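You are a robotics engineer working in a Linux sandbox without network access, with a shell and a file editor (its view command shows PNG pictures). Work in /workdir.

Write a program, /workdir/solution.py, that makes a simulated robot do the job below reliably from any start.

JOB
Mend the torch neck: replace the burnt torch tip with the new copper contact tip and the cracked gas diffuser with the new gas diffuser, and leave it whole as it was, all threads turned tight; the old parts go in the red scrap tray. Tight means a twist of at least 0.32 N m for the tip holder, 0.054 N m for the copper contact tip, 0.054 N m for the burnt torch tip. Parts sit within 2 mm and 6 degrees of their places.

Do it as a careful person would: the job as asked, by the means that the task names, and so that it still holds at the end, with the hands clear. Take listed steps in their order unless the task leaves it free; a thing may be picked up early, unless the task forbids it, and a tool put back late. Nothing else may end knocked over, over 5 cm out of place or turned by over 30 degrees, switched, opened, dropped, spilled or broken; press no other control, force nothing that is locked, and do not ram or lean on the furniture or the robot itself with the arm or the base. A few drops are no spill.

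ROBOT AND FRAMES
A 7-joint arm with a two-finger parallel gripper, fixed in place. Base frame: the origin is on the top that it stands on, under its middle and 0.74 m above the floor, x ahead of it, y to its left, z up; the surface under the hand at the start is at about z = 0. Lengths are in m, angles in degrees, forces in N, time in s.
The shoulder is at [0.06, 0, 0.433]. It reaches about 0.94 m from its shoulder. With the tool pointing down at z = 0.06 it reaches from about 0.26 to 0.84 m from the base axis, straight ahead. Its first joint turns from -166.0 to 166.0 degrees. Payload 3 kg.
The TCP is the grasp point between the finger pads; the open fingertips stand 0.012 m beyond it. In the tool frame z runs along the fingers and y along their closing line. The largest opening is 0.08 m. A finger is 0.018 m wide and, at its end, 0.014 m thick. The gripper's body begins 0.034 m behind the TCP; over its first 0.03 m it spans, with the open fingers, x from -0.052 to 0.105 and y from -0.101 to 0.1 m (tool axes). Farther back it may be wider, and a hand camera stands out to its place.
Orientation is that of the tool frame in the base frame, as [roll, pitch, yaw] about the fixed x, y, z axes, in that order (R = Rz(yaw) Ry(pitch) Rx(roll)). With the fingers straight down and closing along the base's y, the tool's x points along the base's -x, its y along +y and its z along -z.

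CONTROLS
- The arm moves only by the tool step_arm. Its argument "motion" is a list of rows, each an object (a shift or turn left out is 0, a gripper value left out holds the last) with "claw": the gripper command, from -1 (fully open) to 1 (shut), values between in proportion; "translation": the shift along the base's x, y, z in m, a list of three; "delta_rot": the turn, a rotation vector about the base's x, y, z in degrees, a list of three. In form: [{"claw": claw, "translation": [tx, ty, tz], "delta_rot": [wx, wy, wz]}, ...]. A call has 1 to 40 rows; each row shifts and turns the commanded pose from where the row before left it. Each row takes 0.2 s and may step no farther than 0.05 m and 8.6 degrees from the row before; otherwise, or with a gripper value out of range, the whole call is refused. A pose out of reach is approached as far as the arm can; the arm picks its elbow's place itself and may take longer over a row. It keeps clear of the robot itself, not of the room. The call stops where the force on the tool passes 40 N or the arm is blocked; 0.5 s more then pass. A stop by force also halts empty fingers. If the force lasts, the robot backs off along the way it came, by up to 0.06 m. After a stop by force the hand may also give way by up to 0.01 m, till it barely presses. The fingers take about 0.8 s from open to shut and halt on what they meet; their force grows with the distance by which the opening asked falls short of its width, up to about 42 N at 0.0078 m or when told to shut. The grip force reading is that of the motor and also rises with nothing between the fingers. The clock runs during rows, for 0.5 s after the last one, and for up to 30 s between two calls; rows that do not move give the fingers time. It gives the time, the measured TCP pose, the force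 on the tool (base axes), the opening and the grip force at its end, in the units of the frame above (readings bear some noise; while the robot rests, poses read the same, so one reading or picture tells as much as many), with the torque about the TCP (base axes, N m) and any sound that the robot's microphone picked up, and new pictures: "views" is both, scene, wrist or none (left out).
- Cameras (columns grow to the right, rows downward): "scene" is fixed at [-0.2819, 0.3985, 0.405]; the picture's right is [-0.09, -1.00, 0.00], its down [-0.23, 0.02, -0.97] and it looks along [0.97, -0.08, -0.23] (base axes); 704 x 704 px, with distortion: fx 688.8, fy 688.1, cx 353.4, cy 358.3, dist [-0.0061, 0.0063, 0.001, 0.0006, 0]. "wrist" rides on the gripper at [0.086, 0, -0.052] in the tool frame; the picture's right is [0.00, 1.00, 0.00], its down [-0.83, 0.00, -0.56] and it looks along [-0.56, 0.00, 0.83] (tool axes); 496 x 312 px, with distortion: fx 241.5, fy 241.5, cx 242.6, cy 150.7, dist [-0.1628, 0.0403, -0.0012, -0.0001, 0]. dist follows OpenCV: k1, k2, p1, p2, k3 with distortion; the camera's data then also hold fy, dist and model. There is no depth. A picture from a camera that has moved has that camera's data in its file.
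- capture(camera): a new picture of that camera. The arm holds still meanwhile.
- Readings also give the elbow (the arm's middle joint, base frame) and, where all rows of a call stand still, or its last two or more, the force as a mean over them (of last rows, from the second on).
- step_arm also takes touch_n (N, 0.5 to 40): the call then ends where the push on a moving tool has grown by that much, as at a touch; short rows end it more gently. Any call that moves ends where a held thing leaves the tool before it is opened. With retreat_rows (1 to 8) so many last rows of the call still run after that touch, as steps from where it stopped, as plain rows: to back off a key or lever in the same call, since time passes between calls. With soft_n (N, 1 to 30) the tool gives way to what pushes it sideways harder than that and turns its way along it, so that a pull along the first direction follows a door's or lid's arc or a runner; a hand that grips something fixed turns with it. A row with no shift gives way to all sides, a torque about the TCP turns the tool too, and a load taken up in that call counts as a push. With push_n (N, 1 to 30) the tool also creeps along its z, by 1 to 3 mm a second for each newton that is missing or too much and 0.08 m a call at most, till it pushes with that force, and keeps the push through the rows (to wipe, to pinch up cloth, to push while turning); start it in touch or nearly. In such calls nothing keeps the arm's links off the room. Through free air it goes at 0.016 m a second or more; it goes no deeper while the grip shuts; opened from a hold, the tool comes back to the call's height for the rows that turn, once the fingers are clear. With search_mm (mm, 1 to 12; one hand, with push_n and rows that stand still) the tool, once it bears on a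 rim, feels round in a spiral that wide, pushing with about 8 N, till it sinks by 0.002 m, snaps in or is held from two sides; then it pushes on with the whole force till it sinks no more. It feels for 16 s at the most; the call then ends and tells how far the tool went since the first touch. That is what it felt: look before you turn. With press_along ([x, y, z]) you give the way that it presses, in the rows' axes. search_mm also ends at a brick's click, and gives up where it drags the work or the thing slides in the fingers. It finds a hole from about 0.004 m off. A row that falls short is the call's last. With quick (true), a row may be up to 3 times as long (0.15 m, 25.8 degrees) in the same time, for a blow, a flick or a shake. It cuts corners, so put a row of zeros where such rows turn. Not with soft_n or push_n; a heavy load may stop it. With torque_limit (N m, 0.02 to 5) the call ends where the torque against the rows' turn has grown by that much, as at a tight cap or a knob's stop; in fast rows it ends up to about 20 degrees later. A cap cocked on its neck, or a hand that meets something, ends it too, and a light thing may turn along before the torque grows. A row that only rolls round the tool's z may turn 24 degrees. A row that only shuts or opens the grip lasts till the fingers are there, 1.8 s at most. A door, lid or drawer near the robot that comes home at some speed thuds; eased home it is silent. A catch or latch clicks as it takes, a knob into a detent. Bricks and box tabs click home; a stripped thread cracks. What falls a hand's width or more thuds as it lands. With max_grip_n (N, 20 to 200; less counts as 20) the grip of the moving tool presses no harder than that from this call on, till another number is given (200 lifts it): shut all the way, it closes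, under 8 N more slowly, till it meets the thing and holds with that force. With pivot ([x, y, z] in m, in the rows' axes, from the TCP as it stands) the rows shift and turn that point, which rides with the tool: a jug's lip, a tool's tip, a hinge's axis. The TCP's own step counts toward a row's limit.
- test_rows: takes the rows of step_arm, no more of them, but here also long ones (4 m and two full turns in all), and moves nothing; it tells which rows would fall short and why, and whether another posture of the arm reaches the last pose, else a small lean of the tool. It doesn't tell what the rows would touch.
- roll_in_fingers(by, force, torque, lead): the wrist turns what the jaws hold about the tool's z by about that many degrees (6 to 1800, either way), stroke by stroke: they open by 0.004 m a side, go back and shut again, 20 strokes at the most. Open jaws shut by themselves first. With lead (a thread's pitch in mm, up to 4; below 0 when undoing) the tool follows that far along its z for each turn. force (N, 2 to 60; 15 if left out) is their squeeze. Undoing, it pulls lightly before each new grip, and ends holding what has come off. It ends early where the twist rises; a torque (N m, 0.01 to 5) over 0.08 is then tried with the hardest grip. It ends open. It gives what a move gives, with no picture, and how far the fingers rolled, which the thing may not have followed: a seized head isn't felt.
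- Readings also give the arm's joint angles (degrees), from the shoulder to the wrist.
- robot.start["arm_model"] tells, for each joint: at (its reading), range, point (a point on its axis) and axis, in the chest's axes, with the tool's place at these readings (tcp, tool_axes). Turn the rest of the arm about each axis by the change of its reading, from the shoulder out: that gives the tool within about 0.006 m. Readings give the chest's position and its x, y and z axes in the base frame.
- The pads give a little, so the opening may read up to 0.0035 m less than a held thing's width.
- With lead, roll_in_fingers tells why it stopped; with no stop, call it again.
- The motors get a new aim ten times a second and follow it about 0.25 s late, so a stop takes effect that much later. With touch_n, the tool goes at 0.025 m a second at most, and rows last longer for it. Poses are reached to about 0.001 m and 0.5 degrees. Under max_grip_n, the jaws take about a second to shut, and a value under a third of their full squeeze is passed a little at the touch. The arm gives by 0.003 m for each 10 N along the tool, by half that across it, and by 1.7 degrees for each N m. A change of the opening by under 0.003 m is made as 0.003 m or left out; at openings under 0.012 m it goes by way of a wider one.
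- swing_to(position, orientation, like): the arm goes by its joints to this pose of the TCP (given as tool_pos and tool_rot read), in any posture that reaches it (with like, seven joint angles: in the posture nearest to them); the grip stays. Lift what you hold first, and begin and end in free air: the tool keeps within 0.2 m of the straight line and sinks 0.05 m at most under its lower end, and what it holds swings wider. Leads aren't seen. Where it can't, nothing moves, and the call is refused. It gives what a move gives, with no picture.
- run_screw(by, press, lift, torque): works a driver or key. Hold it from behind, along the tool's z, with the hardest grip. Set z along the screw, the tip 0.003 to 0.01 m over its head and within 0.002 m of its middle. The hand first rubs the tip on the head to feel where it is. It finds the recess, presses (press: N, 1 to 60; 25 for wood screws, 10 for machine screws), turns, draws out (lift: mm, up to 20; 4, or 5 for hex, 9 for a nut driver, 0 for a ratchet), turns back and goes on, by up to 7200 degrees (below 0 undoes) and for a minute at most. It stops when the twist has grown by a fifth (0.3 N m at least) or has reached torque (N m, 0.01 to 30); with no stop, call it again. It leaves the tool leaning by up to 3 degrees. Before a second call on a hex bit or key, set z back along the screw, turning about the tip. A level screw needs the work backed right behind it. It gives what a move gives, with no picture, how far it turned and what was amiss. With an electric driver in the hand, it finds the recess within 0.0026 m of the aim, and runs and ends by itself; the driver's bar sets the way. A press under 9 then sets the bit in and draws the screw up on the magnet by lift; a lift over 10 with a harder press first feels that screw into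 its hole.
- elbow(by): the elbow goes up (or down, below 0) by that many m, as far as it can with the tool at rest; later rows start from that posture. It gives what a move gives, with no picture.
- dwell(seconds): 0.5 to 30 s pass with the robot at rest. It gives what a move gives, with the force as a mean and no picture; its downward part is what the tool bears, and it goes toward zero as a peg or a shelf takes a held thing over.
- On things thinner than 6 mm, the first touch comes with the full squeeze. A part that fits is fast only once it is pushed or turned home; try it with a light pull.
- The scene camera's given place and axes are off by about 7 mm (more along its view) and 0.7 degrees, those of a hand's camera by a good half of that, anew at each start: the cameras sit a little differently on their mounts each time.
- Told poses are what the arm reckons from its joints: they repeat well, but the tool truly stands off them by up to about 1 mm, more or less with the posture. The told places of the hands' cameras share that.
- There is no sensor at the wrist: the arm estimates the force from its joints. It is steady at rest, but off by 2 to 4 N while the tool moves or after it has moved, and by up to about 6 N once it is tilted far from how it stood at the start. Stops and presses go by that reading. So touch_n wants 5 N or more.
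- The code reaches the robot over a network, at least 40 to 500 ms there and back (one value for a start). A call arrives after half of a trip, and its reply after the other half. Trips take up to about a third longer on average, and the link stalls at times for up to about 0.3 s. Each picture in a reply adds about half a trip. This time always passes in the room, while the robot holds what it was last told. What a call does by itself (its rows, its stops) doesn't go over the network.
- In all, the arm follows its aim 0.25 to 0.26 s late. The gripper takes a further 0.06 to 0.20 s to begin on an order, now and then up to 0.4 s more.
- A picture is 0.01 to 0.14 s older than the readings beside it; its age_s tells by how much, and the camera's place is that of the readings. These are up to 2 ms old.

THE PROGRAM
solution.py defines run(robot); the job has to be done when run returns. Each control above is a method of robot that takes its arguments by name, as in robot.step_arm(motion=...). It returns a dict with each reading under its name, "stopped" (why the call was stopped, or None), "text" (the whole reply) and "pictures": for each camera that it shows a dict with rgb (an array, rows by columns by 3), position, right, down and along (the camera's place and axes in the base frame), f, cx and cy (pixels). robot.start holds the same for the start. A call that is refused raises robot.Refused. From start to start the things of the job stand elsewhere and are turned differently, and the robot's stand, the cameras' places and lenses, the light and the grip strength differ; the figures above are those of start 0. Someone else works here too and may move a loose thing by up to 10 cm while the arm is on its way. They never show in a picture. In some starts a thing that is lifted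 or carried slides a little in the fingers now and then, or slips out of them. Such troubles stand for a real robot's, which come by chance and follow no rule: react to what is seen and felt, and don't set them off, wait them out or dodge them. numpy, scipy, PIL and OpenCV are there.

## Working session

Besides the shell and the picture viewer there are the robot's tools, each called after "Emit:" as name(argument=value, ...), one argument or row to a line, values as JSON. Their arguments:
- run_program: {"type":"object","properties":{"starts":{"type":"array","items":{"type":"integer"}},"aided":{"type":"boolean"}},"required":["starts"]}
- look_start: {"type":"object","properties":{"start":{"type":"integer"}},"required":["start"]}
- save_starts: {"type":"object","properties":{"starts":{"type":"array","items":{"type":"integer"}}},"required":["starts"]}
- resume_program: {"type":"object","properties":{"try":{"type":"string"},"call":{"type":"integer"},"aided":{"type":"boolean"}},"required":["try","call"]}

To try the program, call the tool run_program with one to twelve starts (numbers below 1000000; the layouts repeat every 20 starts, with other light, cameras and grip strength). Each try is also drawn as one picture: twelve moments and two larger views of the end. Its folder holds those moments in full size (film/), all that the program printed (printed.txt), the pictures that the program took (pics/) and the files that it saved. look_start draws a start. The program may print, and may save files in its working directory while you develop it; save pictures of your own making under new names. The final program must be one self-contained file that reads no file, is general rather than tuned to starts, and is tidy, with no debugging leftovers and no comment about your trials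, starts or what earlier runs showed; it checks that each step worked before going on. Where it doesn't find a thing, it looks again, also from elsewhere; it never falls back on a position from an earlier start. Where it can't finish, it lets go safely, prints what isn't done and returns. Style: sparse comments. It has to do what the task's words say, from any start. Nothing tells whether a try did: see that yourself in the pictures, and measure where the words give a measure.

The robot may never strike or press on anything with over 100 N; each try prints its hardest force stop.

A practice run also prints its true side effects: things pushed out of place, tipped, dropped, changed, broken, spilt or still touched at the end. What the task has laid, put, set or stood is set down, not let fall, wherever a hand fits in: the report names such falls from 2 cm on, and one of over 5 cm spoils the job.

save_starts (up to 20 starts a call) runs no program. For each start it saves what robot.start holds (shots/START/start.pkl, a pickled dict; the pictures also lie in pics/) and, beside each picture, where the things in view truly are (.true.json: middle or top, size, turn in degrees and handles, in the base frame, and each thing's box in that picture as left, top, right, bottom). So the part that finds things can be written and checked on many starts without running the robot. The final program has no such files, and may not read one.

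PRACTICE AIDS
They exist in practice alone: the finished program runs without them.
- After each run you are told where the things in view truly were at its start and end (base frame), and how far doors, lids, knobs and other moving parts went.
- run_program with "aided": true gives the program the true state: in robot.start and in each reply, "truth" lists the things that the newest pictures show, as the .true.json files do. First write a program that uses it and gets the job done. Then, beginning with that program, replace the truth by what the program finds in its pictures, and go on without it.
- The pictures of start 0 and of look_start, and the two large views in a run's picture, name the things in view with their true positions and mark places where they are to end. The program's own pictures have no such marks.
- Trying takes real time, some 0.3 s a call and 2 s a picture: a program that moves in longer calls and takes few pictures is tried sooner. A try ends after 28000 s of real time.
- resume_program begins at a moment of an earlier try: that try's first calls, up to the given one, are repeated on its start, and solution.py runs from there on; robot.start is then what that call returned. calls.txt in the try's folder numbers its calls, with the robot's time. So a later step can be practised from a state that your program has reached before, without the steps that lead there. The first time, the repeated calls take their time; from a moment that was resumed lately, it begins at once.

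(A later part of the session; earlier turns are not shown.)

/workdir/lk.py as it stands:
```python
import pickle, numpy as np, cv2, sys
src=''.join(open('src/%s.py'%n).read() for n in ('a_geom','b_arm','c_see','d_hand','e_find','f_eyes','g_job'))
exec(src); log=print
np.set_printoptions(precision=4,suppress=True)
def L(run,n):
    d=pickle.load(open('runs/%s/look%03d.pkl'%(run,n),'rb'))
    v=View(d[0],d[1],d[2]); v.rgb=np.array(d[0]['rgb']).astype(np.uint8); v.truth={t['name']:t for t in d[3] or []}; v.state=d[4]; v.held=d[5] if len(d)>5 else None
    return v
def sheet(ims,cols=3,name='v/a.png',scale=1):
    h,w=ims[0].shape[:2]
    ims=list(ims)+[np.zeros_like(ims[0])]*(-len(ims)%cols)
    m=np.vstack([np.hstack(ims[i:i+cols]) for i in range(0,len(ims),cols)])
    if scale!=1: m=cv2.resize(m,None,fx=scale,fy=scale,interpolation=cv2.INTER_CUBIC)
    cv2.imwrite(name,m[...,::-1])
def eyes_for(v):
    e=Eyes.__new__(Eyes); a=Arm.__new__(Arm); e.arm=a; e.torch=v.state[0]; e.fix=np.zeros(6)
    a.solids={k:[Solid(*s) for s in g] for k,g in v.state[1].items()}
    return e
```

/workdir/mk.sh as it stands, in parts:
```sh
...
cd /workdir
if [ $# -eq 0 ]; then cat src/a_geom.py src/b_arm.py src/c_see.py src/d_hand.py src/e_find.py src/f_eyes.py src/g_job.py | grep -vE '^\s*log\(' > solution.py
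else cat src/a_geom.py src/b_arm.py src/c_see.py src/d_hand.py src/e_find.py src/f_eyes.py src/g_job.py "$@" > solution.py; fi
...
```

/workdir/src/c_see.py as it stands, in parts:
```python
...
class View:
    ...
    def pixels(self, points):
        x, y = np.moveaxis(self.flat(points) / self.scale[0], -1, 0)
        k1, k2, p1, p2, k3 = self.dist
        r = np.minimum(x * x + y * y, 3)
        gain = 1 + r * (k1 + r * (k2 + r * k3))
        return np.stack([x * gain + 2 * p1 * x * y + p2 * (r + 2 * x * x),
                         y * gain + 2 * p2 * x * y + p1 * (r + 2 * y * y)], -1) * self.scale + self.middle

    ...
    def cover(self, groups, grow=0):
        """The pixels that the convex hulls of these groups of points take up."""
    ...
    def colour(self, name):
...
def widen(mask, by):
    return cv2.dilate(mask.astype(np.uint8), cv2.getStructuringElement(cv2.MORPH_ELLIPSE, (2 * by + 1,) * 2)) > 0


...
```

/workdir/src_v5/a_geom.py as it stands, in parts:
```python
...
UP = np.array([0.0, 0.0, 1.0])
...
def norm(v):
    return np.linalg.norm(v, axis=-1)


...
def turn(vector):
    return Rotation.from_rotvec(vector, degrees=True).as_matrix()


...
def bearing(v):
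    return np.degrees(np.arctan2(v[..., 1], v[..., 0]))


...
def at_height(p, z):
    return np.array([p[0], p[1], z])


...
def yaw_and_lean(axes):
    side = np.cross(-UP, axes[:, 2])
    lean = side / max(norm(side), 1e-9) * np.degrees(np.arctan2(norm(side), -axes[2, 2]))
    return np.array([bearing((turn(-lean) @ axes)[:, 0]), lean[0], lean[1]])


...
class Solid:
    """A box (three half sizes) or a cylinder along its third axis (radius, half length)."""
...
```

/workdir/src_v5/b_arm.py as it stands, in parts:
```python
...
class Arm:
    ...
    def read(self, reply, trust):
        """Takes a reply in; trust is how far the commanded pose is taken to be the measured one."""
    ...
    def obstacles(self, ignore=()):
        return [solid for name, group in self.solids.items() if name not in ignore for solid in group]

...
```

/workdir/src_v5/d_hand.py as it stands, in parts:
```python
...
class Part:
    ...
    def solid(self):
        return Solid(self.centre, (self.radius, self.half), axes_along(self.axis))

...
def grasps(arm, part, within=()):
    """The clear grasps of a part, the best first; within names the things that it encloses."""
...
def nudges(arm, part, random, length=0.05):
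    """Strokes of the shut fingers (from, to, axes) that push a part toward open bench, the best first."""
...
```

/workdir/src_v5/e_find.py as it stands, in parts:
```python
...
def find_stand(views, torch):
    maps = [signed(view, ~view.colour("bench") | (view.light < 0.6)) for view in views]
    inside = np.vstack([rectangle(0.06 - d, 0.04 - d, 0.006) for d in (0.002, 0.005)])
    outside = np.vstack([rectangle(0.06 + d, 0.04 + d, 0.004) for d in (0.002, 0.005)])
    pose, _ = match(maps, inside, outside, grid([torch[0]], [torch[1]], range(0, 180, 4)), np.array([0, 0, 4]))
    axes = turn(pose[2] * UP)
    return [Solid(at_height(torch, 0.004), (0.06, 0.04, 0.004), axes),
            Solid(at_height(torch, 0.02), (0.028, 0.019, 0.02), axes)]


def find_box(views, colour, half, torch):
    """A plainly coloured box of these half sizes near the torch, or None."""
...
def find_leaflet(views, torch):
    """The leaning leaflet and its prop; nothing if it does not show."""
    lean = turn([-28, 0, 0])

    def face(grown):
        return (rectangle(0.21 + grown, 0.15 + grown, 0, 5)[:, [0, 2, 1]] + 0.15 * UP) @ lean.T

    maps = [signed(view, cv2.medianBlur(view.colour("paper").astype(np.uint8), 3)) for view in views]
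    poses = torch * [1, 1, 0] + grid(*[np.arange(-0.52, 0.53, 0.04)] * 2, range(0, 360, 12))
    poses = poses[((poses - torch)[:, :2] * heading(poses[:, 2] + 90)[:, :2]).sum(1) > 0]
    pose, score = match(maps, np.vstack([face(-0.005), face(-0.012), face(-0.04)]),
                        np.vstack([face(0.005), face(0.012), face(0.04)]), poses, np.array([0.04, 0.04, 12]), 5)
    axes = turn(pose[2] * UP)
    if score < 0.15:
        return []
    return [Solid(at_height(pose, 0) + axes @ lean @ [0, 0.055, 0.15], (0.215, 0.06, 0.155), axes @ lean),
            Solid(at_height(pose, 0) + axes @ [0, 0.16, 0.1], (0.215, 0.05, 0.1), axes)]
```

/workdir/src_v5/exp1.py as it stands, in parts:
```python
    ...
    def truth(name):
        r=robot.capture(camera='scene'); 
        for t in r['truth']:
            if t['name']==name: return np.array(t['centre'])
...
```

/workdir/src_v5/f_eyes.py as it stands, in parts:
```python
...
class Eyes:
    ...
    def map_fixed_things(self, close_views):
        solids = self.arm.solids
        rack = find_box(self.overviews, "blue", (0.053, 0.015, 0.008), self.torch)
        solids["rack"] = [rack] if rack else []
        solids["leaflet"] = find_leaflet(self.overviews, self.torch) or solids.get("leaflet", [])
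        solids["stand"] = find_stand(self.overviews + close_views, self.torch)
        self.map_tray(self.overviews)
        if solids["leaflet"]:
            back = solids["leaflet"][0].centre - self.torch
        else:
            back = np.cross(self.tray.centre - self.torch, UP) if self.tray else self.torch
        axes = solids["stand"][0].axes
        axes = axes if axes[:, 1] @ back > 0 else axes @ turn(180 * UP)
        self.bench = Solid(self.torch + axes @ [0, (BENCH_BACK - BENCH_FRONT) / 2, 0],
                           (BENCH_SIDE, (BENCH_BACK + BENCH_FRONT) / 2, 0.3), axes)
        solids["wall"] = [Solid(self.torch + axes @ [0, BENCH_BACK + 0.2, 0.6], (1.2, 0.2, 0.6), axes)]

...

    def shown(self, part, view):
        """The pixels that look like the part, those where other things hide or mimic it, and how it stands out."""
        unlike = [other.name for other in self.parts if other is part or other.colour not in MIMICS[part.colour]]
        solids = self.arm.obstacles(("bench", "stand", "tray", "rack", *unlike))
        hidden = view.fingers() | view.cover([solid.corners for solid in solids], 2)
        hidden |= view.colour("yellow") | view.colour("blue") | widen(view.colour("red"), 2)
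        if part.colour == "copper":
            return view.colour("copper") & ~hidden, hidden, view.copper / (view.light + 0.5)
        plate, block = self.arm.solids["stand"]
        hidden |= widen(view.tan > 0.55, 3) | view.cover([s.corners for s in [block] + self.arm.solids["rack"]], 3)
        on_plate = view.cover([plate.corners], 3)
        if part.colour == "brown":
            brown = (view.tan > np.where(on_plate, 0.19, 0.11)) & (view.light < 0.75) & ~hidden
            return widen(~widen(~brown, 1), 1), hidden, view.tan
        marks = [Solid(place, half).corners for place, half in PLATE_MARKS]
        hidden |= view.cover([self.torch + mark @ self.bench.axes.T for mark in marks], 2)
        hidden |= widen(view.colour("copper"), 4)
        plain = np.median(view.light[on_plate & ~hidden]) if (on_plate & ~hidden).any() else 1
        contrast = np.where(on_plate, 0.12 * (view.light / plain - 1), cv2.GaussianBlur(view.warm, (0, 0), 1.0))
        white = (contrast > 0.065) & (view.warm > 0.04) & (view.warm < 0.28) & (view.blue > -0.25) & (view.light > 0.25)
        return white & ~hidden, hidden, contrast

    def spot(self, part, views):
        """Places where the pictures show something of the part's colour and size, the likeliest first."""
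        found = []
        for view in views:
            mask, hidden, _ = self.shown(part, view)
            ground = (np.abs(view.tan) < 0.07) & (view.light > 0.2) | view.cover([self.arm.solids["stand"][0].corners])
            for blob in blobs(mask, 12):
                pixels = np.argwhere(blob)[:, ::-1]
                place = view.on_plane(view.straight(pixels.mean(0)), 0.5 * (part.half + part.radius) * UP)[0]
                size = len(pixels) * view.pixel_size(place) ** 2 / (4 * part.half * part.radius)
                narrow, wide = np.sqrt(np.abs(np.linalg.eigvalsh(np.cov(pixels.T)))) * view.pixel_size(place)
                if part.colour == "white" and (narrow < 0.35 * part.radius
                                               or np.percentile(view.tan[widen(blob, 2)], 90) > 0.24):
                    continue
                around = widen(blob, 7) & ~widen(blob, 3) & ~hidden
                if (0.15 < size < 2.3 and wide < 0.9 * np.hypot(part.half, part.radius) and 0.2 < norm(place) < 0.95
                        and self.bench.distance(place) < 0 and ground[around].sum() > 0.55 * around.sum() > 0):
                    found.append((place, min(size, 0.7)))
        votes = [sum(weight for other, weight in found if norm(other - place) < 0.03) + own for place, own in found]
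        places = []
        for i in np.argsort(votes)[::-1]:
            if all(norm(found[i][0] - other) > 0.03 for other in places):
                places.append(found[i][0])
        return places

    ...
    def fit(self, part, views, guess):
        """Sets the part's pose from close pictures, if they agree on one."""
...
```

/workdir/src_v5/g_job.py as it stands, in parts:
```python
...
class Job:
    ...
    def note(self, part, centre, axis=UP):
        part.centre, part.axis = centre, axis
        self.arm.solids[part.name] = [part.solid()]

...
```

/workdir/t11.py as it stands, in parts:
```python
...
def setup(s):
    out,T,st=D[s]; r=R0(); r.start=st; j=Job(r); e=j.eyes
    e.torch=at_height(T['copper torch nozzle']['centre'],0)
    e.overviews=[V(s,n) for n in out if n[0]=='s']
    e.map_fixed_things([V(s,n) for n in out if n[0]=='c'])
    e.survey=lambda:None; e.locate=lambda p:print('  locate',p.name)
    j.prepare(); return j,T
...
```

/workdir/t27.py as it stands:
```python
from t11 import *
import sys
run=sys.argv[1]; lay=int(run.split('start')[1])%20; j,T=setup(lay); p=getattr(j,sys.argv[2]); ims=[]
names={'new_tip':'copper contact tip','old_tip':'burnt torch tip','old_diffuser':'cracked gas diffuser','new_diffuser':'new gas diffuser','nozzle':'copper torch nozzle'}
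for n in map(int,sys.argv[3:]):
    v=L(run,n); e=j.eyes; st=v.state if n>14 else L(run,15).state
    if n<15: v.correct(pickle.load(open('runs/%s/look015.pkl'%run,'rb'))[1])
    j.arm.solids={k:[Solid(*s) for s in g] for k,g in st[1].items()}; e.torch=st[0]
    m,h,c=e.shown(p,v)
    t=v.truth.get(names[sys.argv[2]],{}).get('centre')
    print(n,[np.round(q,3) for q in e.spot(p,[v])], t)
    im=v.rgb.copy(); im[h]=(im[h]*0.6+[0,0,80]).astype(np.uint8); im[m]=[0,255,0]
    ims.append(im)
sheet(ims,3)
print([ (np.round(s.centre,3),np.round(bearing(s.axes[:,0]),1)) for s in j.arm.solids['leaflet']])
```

View /workdir/v/a.png

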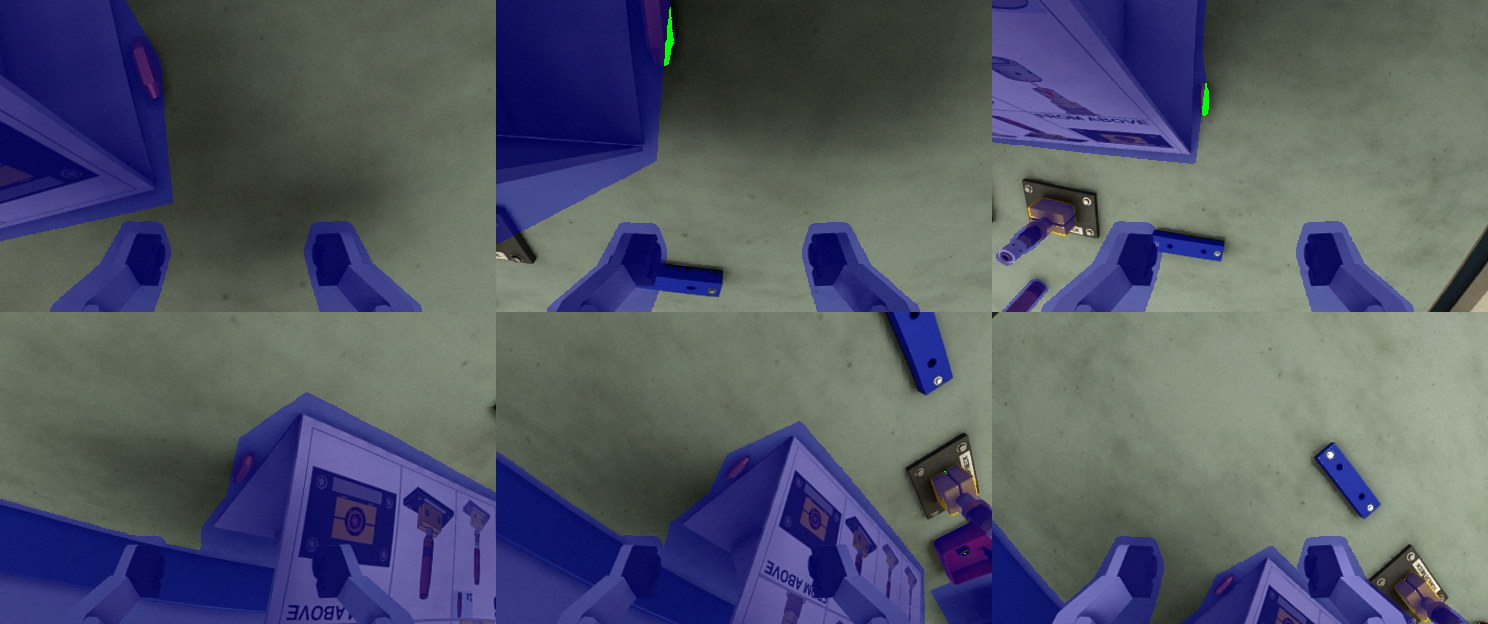

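```bash
cd /workdir && f=runs/040_start389/log.txt; n=$(grep -n '===== remove' $f | cut -d: -f1); tail -n +$n $f | grep -vE 'elbow' | cut -c1-190 | head -30; grep -n 'TRUE odif' $f | cut -c1-120
```

```text
===== remove_nozzle
  .35 ached>reach>spread>open_to t 52.2 [0.3534, 0.4999, 0.1702] [-180, 0, 145] F [-0.5, 0.3, 1.2] w 0.041
  .36 st_reached>reach>go>travel t 53.9 [0.3543, 0.4944, 0.1665] [-180, 0, 165] F [0.6, -0.1, 0.4] w 0.041
 > hover nozzle off [ 0.    -0.     0.013] along [ 0.  0. -1.] open 0.041 3.6s
  .37 _on_torch>close_on>descend t 56.6 [0.3534, 0.4945, 0.1195] [-180, 0, 165] F [-0.7, -0.8, 1.6] w 0.041
  .38 ch>close_on>descend>settle t 57.4 [0.3532, 0.4944, 0.1205] [180, 0, 165] F [0.9, -0.1, 1.9] w 0.041
  .39 ch>close_on>descend>settle t 58.3 [0.3537, 0.4943, 0.1195] [-180, 0, 165] F [0.6, -0.5, 2.6] w 0.041
  .40 ch>close_on>descend>settle t 59.2 [0.3535, 0.4944, 0.1199] [-180, 0, 165] F [0.1, 0.3, 2.9] w 0.041
  .41 _on_torch>close_on>descend t 61.0 [0.3543, 0.4951, 0.1139] [180, 0, 165] F [1.2, 1.0, 1.0] w 0.041
  .42 rip_on_torch>close_on>shut t 62.9 [0.3542, 0.4952, 0.1139] [180, 0, 165] F [1.1, 1.2, 1.1] w 0.027
  .43 e_nozzle>take_off>lift_off t 64.8 [0.3533, 0.4951, 0.1243] [180, 0, 165] F [0.8, -1.8, -3.5] w 0.027
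     TRUE NOZ [0.353, 0.495, 0.111] yaw 45.0 tilt 1 inhand err [ 0.2 -0.2  0.3]
  .44 zle>take_off>lift_off>move t 68.5 [0.3537, 0.4957, 0.2105] [180, 0, 165] F [0.0, 0.6, 0.5] w 0.027 heard: pop
     TRUE NOZ [0.353, 0.496, 0.197] yaw 45.0 tilt 1 inhand err [0.7 0.  0.5]
  .45 reached><lambda>>go>travel t 74.5 [0.4338, 0.2752, 0.0874] [-180, 0, -145] F [0.7, -0.2, -0.2] w 0.027
     TRUE NOZ [0.433, 0.275, 0.074] yaw 95.0 tilt 1 inhand err [0.8 0.3 0.4]
  .46 set_aside>put_down>descend t 76.4 [0.4332, 0.2741, 0.0634] [-180, 0, -145] F [0.6, -0.5, -0.5] w 0.027
     TRUE NOZ [0.433, 0.274, 0.05] yaw 95.0 tilt 1 inhand err [0.2 0.1 0.4]
  .47 set_aside>put_down>descend t 80.2 [0.434, 0.2747, 0.0521] [180, 0, -145] F [0.5, -0.3, 2.4] w 0.027 stopped in row 15: TOUCH
     TRUE NOZ [0.434, 0.275, 0.039] yaw 95.0 tilt 0 inhand err [-0.2  0.2  0.1]
  .48 own>release>let_go>open_to t 81.4 [0.4332, 0.2743, 0.0523] [180, 0, -145] F [1.0, 0.9, 1.1] w 0.041
     TRUE NOZ [0.433, 0.275, 0.039] yaw 95.0 tilt 0
  .49 t_down>release>let_go>move t 83.3 [0.4329, 0.2735, 0.1043] [180, 0, -145] F [0.2, 0.4, 1.1] w 0.041
===== scrap
  .50 ached>reach>spread>open_to t 86.8 [0.433, 0.2736, 0.1042] [180, 0, -145] F [0.1, 0.4, 1.0] w 0.0248
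  .51 st_reached>reach>go>travel t 89.7 [0.3533, 0.4946, 0.1642] [180, 0, -150] F [0.4, 0.0, 1.8] w 0.0248
 > hover burnt tip off [ 0.    -0.     0.007] along [ 0.  0. -1.] open 0.025 3.5s
  .52 _on_torch>close_on>descend t 91.7 [0.3542, 0.4941, 0.1314] [-180, 0, -150] F [0.5, -0.8, 1.5] w 0.0248
  .53 ch>close_on>descend>settle t 92.6 [0.3536, 0.4949, 0.1317] [-180, 0, -150] F [0.2, 0.2, 1.2] w 0.0248
  .54 _on_torch>close_on>descend t 94.5 [0.3545, 0.4945, 0.1267] [180, 0, -150] F [0.7, 0.6, 1.7] w 0.0248
12:     TRUE odif [0.353, 0.495, 0.097] yaw 45.0 tilt 0
313:     TRUE odif [0.433, 0.274, 0.01] yaw 95.0 tilt 0
```

```bash
cd /workdir && python - <<'E'
from lk import *
ims=[]
import glob
for f in sorted(glob.glob('runs/040_start389/look*.pkl'))[14:]:
    n=int(f[-7:-4]); v=L('040_start389',n); t=v.truth.get('copper torch nozzle')
    if t and norm(np.array(t['centre'])-v.place)<0.2 and len(ims)<3: ims.append(v.rgb); print(n,t['centre'],v.truth.get('cracked gas diffuser'))
sheet(ims,3)
E
```

```text
24 [0.433, 0.275, 0.039] None
25 [0.433, 0.275, 0.039] None
28 [0.433, 0.275, 0.039] None
```

View /workdir/v/a.png

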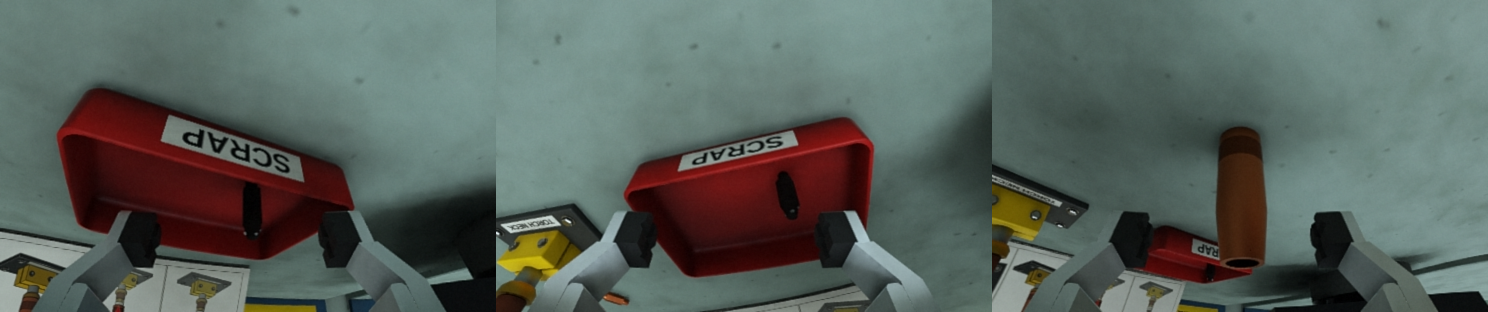

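```bash
cd /workdir
python - <<'E'
from lk import *
ims=[]
for run,n in (('040_start304',23),('040_start304',24),('040_start304',26),('032_start144',39)):
    v=L(run,n); im=np.clip(v.rgb*1.5,0,255).astype(np.uint8).copy()
    t=v.truth['torch leaflet']; c,h,ax=v.state[1]['leaflet'][1]; foot=c-ax@[0,.16,.1]
    print(run,n,t['centre'],t['yaw'],t['size'],'foot',foot,bearing(ax[:,0]),'true foot',np.array(t['centre'])*[1,1,0]-turn(t['yaw']*UP)@[0,t['size'][1]/2,0])
    for pts in (np.linspace([.21,0,0],[.21,.141,.265],30),np.linspace([.21,0,0],[.21,.193,0],21),np.linspace([-.21,0,0],[.21,0,0],43)):
        for u,w in v.pixels(foot+pts@ax.T):
            if abs(u)<999 and abs(w)<999: cv2.circle(im,(int(u),int(w)),1,(255,0,255),-1)
    ims.append(im)
sheet(ims,2,scale=1.3)
E
```

```text
040_start304 23 [0.521, 0.352, 0.133] 5.0 [0.42, 0.193, 0.265] foot [0.5292 0.2541 0.    ] 4.125 true foot [0.5294 0.2559 0.    ]
040_start304 24 [0.521, 0.352, 0.133] 5.0 [0.42, 0.193, 0.265] foot [0.5292 0.2541 0.    ] 4.125 true foot [0.5294 0.2559 0.    ]
040_start304 26 [0.521, 0.352, 0.133] 5.0 [0.42, 0.193, 0.265] foot [0.5292 0.2541 0.    ] 4.125 true foot [0.5294 0.2559 0.    ]
032_start144 39 [0.521, 0.352, 0.133] 5.0 [0.42, 0.193, 0.265] foot [0.5315 0.2554 0.    ] 4.875 true foot [0.5294 0.2559 0.    ]
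```

View /workdir/v/a.png

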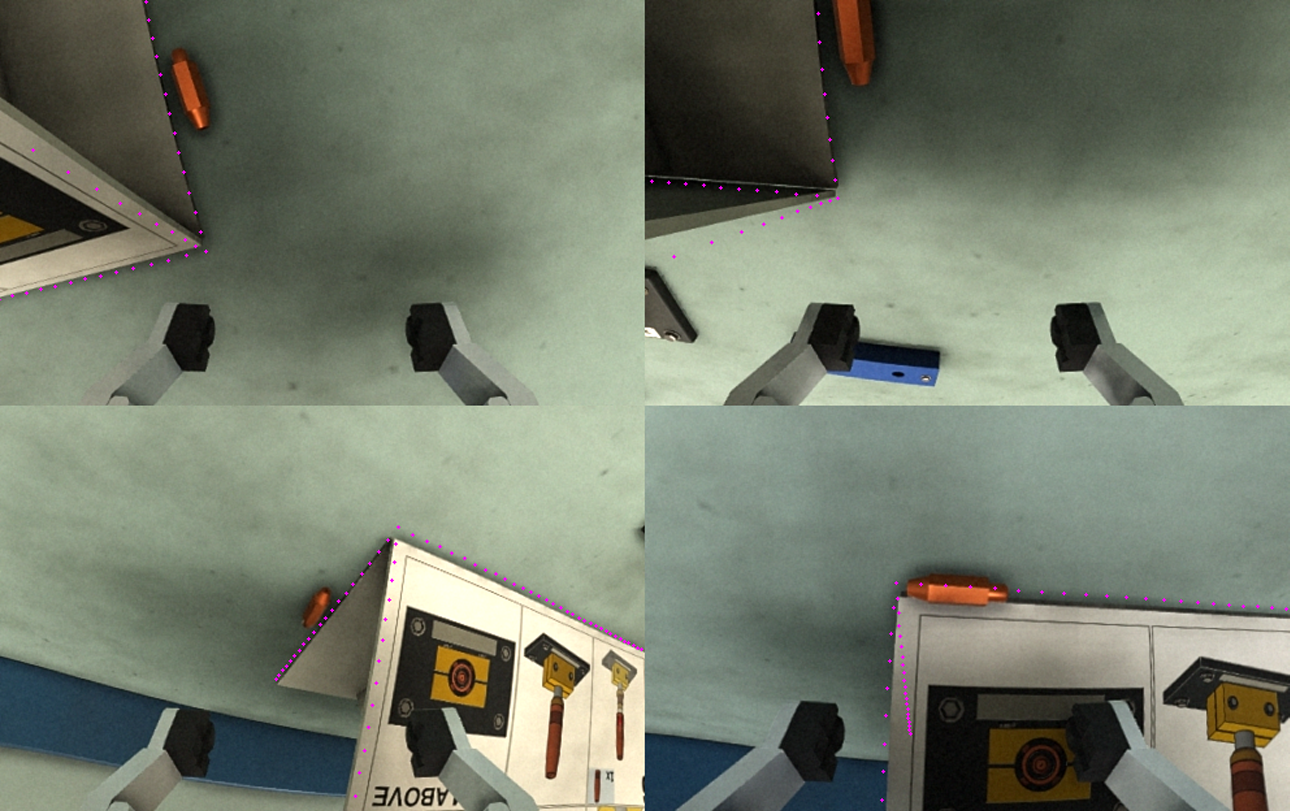

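```bash
cd /workdir && python - <<'E'
from lk import *
import glob
ims=[]
for f in sorted(glob.glob('runs/0[34]*_start*/look*.pkl')):
    if len(ims)>=4: break
    run=f.split('/')[1]; d=pickle.load(open(f,'rb'))
    if 'leaflet' not in d[4][1] or not d[4][1]['leaflet']: continue
    c,h,ax=d[4][1]['leaflet'][1]; foot=c-ax@[0,.16,.1]; cam=(np.array(d[0]['position'])-foot)@ax; al=np.array(d[0]['along'])@ax
    if abs(cam[0])>0.27 and cam[1]>0.02 and al[0]*np.sign(cam[0])<-0.3 and cam[2]<0.3 and (not ims or ims[-1][0]!=run):
        ims.append((run,np.clip(np.array(d[0]['rgb'])*1.7,0,255).astype(np.uint8))); print(f,cam)
sheet([i for _,i in ims],2)
E
```

```text
runs/030_start103/look036.pkl [0.3986 0.1378 0.2481]
runs/031_start124/look053.pkl [-0.4235  0.1545  0.1965]
runs/031_start128/look048.pkl [-0.373   0.1212  0.2479]
runs/031_start137/look040.pkl [-0.3885  0.0231  0.2494]
```

View /workdir/v/a.png

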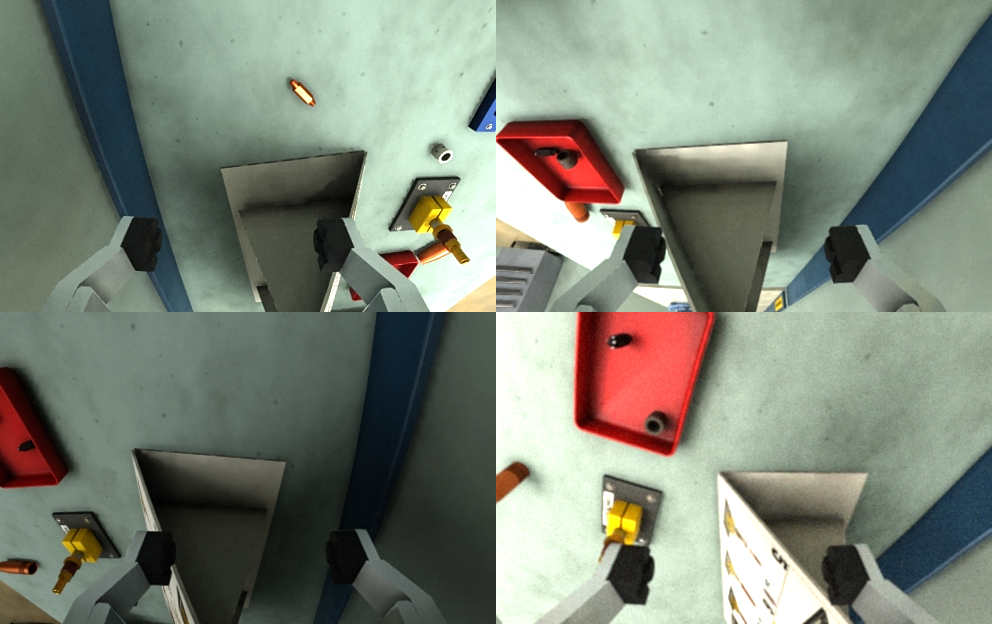

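```bash
cd /workdir && python - <<'E'
def sub(f,a,b):
    s=open(f).read(); assert s.count(a)==1,(f,a,s.count(a)); open(f,'w').write(s.replace(a,b))
f='src/e_find.py'
sub(f,'''    """The leaning leaflet and its prop; nothing if it does not show."""''','''    """The leaning leaflet as its printed board with the props, and as its blank foot; None if it does not show."""''')
sub(f,'''    axes = turn(pose[2] * UP)
    if score < 0.15:
        return []
    return [Solid(at_height(pose, 0) + axes @ lean @ [0, 0.055, 0.15], (0.215, 0.06, 0.155), axes @ lean),
            Solid(at_height(pose, 0) + axes @ [0, 0.16, 0.1], (0.215, 0.05, 0.1), axes)]
''','''    if score < 0.15:
        return None
    level = turn(pose[2] * UP)

    def box(middle, half, axes):
        return Solid(at_height(pose, 0) + axes @ middle, half, axes)

    return {"leaflet": [box((0, 0.004, 0.17), (0.215, 0.009, 0.135), level @ lean),
                        box((0, 0.06, 0.17), (0.15, 0.055, 0.135), level @ lean),
                        box((0, 0.15, 0.1), (0.15, 0.05, 0.1), level)],
            "leaflet foot": [box((0, 0.004, 0.018), (0.212, 0.004, 0.018), level @ lean),
                             box((0, 0.1, 0), (0.212, 0.097, 0.002), level)]}
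''')
f='src/f_eyes.py'
sub(f,'''        solids["leaflet"] = find_leaflet(self.overviews, self.torch) or solids.get("leaflet", [])
''','''        solids.update(find_leaflet(self.overviews, self.torch) or {})
''')
sub(f,'''        if solids["leaflet"]:
''','''        if "leaflet" in solids:
''')
sub(f,'''    def shown(self, part, view):''','''    def covered(self, view, name, grow=0):
        return view.cover([solid.corners for solid in self.arm.solids.get(name, [])], grow)

    def shown(self, part, view):''')
sub(f,'''        solids = self.arm.obstacles(("bench", "stand", "tray", "rack", *unlike))
''','''        solids = self.arm.obstacles(("bench", "stand", "tray", "rack", "leaflet foot", *unlike))
''')
sub(f,'''        hidden |= widen(view.tan > 0.55, 3) | view.cover([s.corners for s in [block] + self.arm.solids["rack"]], 3)
        on_plate = view.cover([plate.corners], 3)
        if part.colour == "brown":
''','''        hidden |= widen(view.tan > 0.55, 3) | view.cover([block.corners], 3) | self.covered(view, "rack", 3)
        on_plate, paper = view.cover([plate.corners], 3), self.covered(view, "leaflet foot", 6)
        if part.colour == "brown":
            hidden |= paper & widen(view.colour("paper"), 1)
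''')
sub(f,'''        hidden |= widen(view.colour("copper"), 4)
''','''        hidden |= paper | widen(view.colour("copper"), 4)
''')
sub(f,'''            ground = (np.abs(view.tan) < 0.07) & (view.light > 0.2) | view.cover([self.arm.solids["stand"][0].corners])
''','''            ground = (np.abs(view.tan) < 0.07) & (view.light > 0.2)
            ground |= self.covered(view, "stand") | self.covered(view, "leaflet foot", 2)
''')
E
cat >> lk.py <<'E'
def new_leaflet(solids):
    if 'leaflet foot' in solids or not solids.get('leaflet'): return solids
    s=solids['leaflet'][1]; level=s.axes; foot=s.centre-level@[0,.16,.1]; lean=turn([-28,0,0])
    import re
    text=open('src/e_find.py').read(); text=text[text.index('return {"leaflet"')+7:]
    solids.update(eval(text.strip(),dict(level=level,lean=lean,box=lambda m,h,a:Solid(foot+a@m,h,a)))); return solids
E
sed -i 's/j.arm.solids={k:\[Solid(\*s) for s in g\] for k,g in st\[1\].items()}/j.arm.solids=new_leaflet({k:[Solid(*s) for s in g] for k,g in st[1].items()})/' t27.py
cat > t32.py <<'E'
from t11 import *
import time
for run,lay,groups in (('040_start304',4,[(23,24,26),(23,26,27),(26,27,30)]),('032_start144',4,[(38,39,40)])):
    j,T=setup(lay); p=j.new_tip
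    for g in groups:
        V=[L(run,n) for n in g]; j.arm.solids=new_leaflet({k:[Solid(*s) for s in x] for k,x in V[0].state[1].items()}); j.arm.solids.pop(p.name,None)
        sp=[j.eyes.spot(p,[v]) for v in V]; t=V[0].truth['copper contact tip']
        ok=j.eyes.fit(p,V,np.array(t['centre'])+[0.002,0.002,0.006]); print(run,g,[len(s) for s in sp],ok,p.centre,p.axis,p.end_known,t['centre'],t['yaw'])
    j.note(p,p.centre,p.axis); t0=time.time(); G=grasps(j.arm,p); print(len(G),'grasps',time.time()-t0)
    for x in G[:4]: print('  ',x.place,yaw_and_lean(x.axes),x.opening,x.along)
    if not G: print('nudge',[(b,e,yaw_and_lean(a)) for b,e,a in itertools.islice(nudges(j.arm,p,np.random.default_rng(0)),2)])
E
python t32.py
```

```text
040_start304 (23, 24, 26) [1, 1, 1] True [0.7478 0.3442 0.0057] [ 0.1547 -0.988   0.    ] True [0.747, 0.345, 0.006] -171.0
040_start304 (23, 26, 27) [1, 1, 1] True [0.7477 0.3444 0.0057] [ 0.1624 -0.9867  0.    ] False [0.747, 0.345, 0.006] -171.0
040_start304 (26, 27, 30) [1, 1, 1] True [0.7474 0.3444 0.0057] [ 0.1642 -0.9864  0.    ] False [0.747, 0.345, 0.006] -171.0
0 grasps 2.7838680744171143
nudge []
032_start144 (38, 39, 40) [1, 1, 1] True [0.7171 0.2668 0.0057] [0.9959 0.0906 0.    ] True [0.717, 0.266, 0.006] -85.0
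0 grasps 2.061608076095581
nudge [(array([0.6761, 0.2592, 0.0172]), array([0.7238, 0.2443, 0.0172]), array([106.1704,  50.6186,   8.8374])), (array([0.6813, 0.2533, 0.0183]), array([0.7311, 0.2579, 0.0183]), array([131.7838,  37.4852,  21.3665]))]
```

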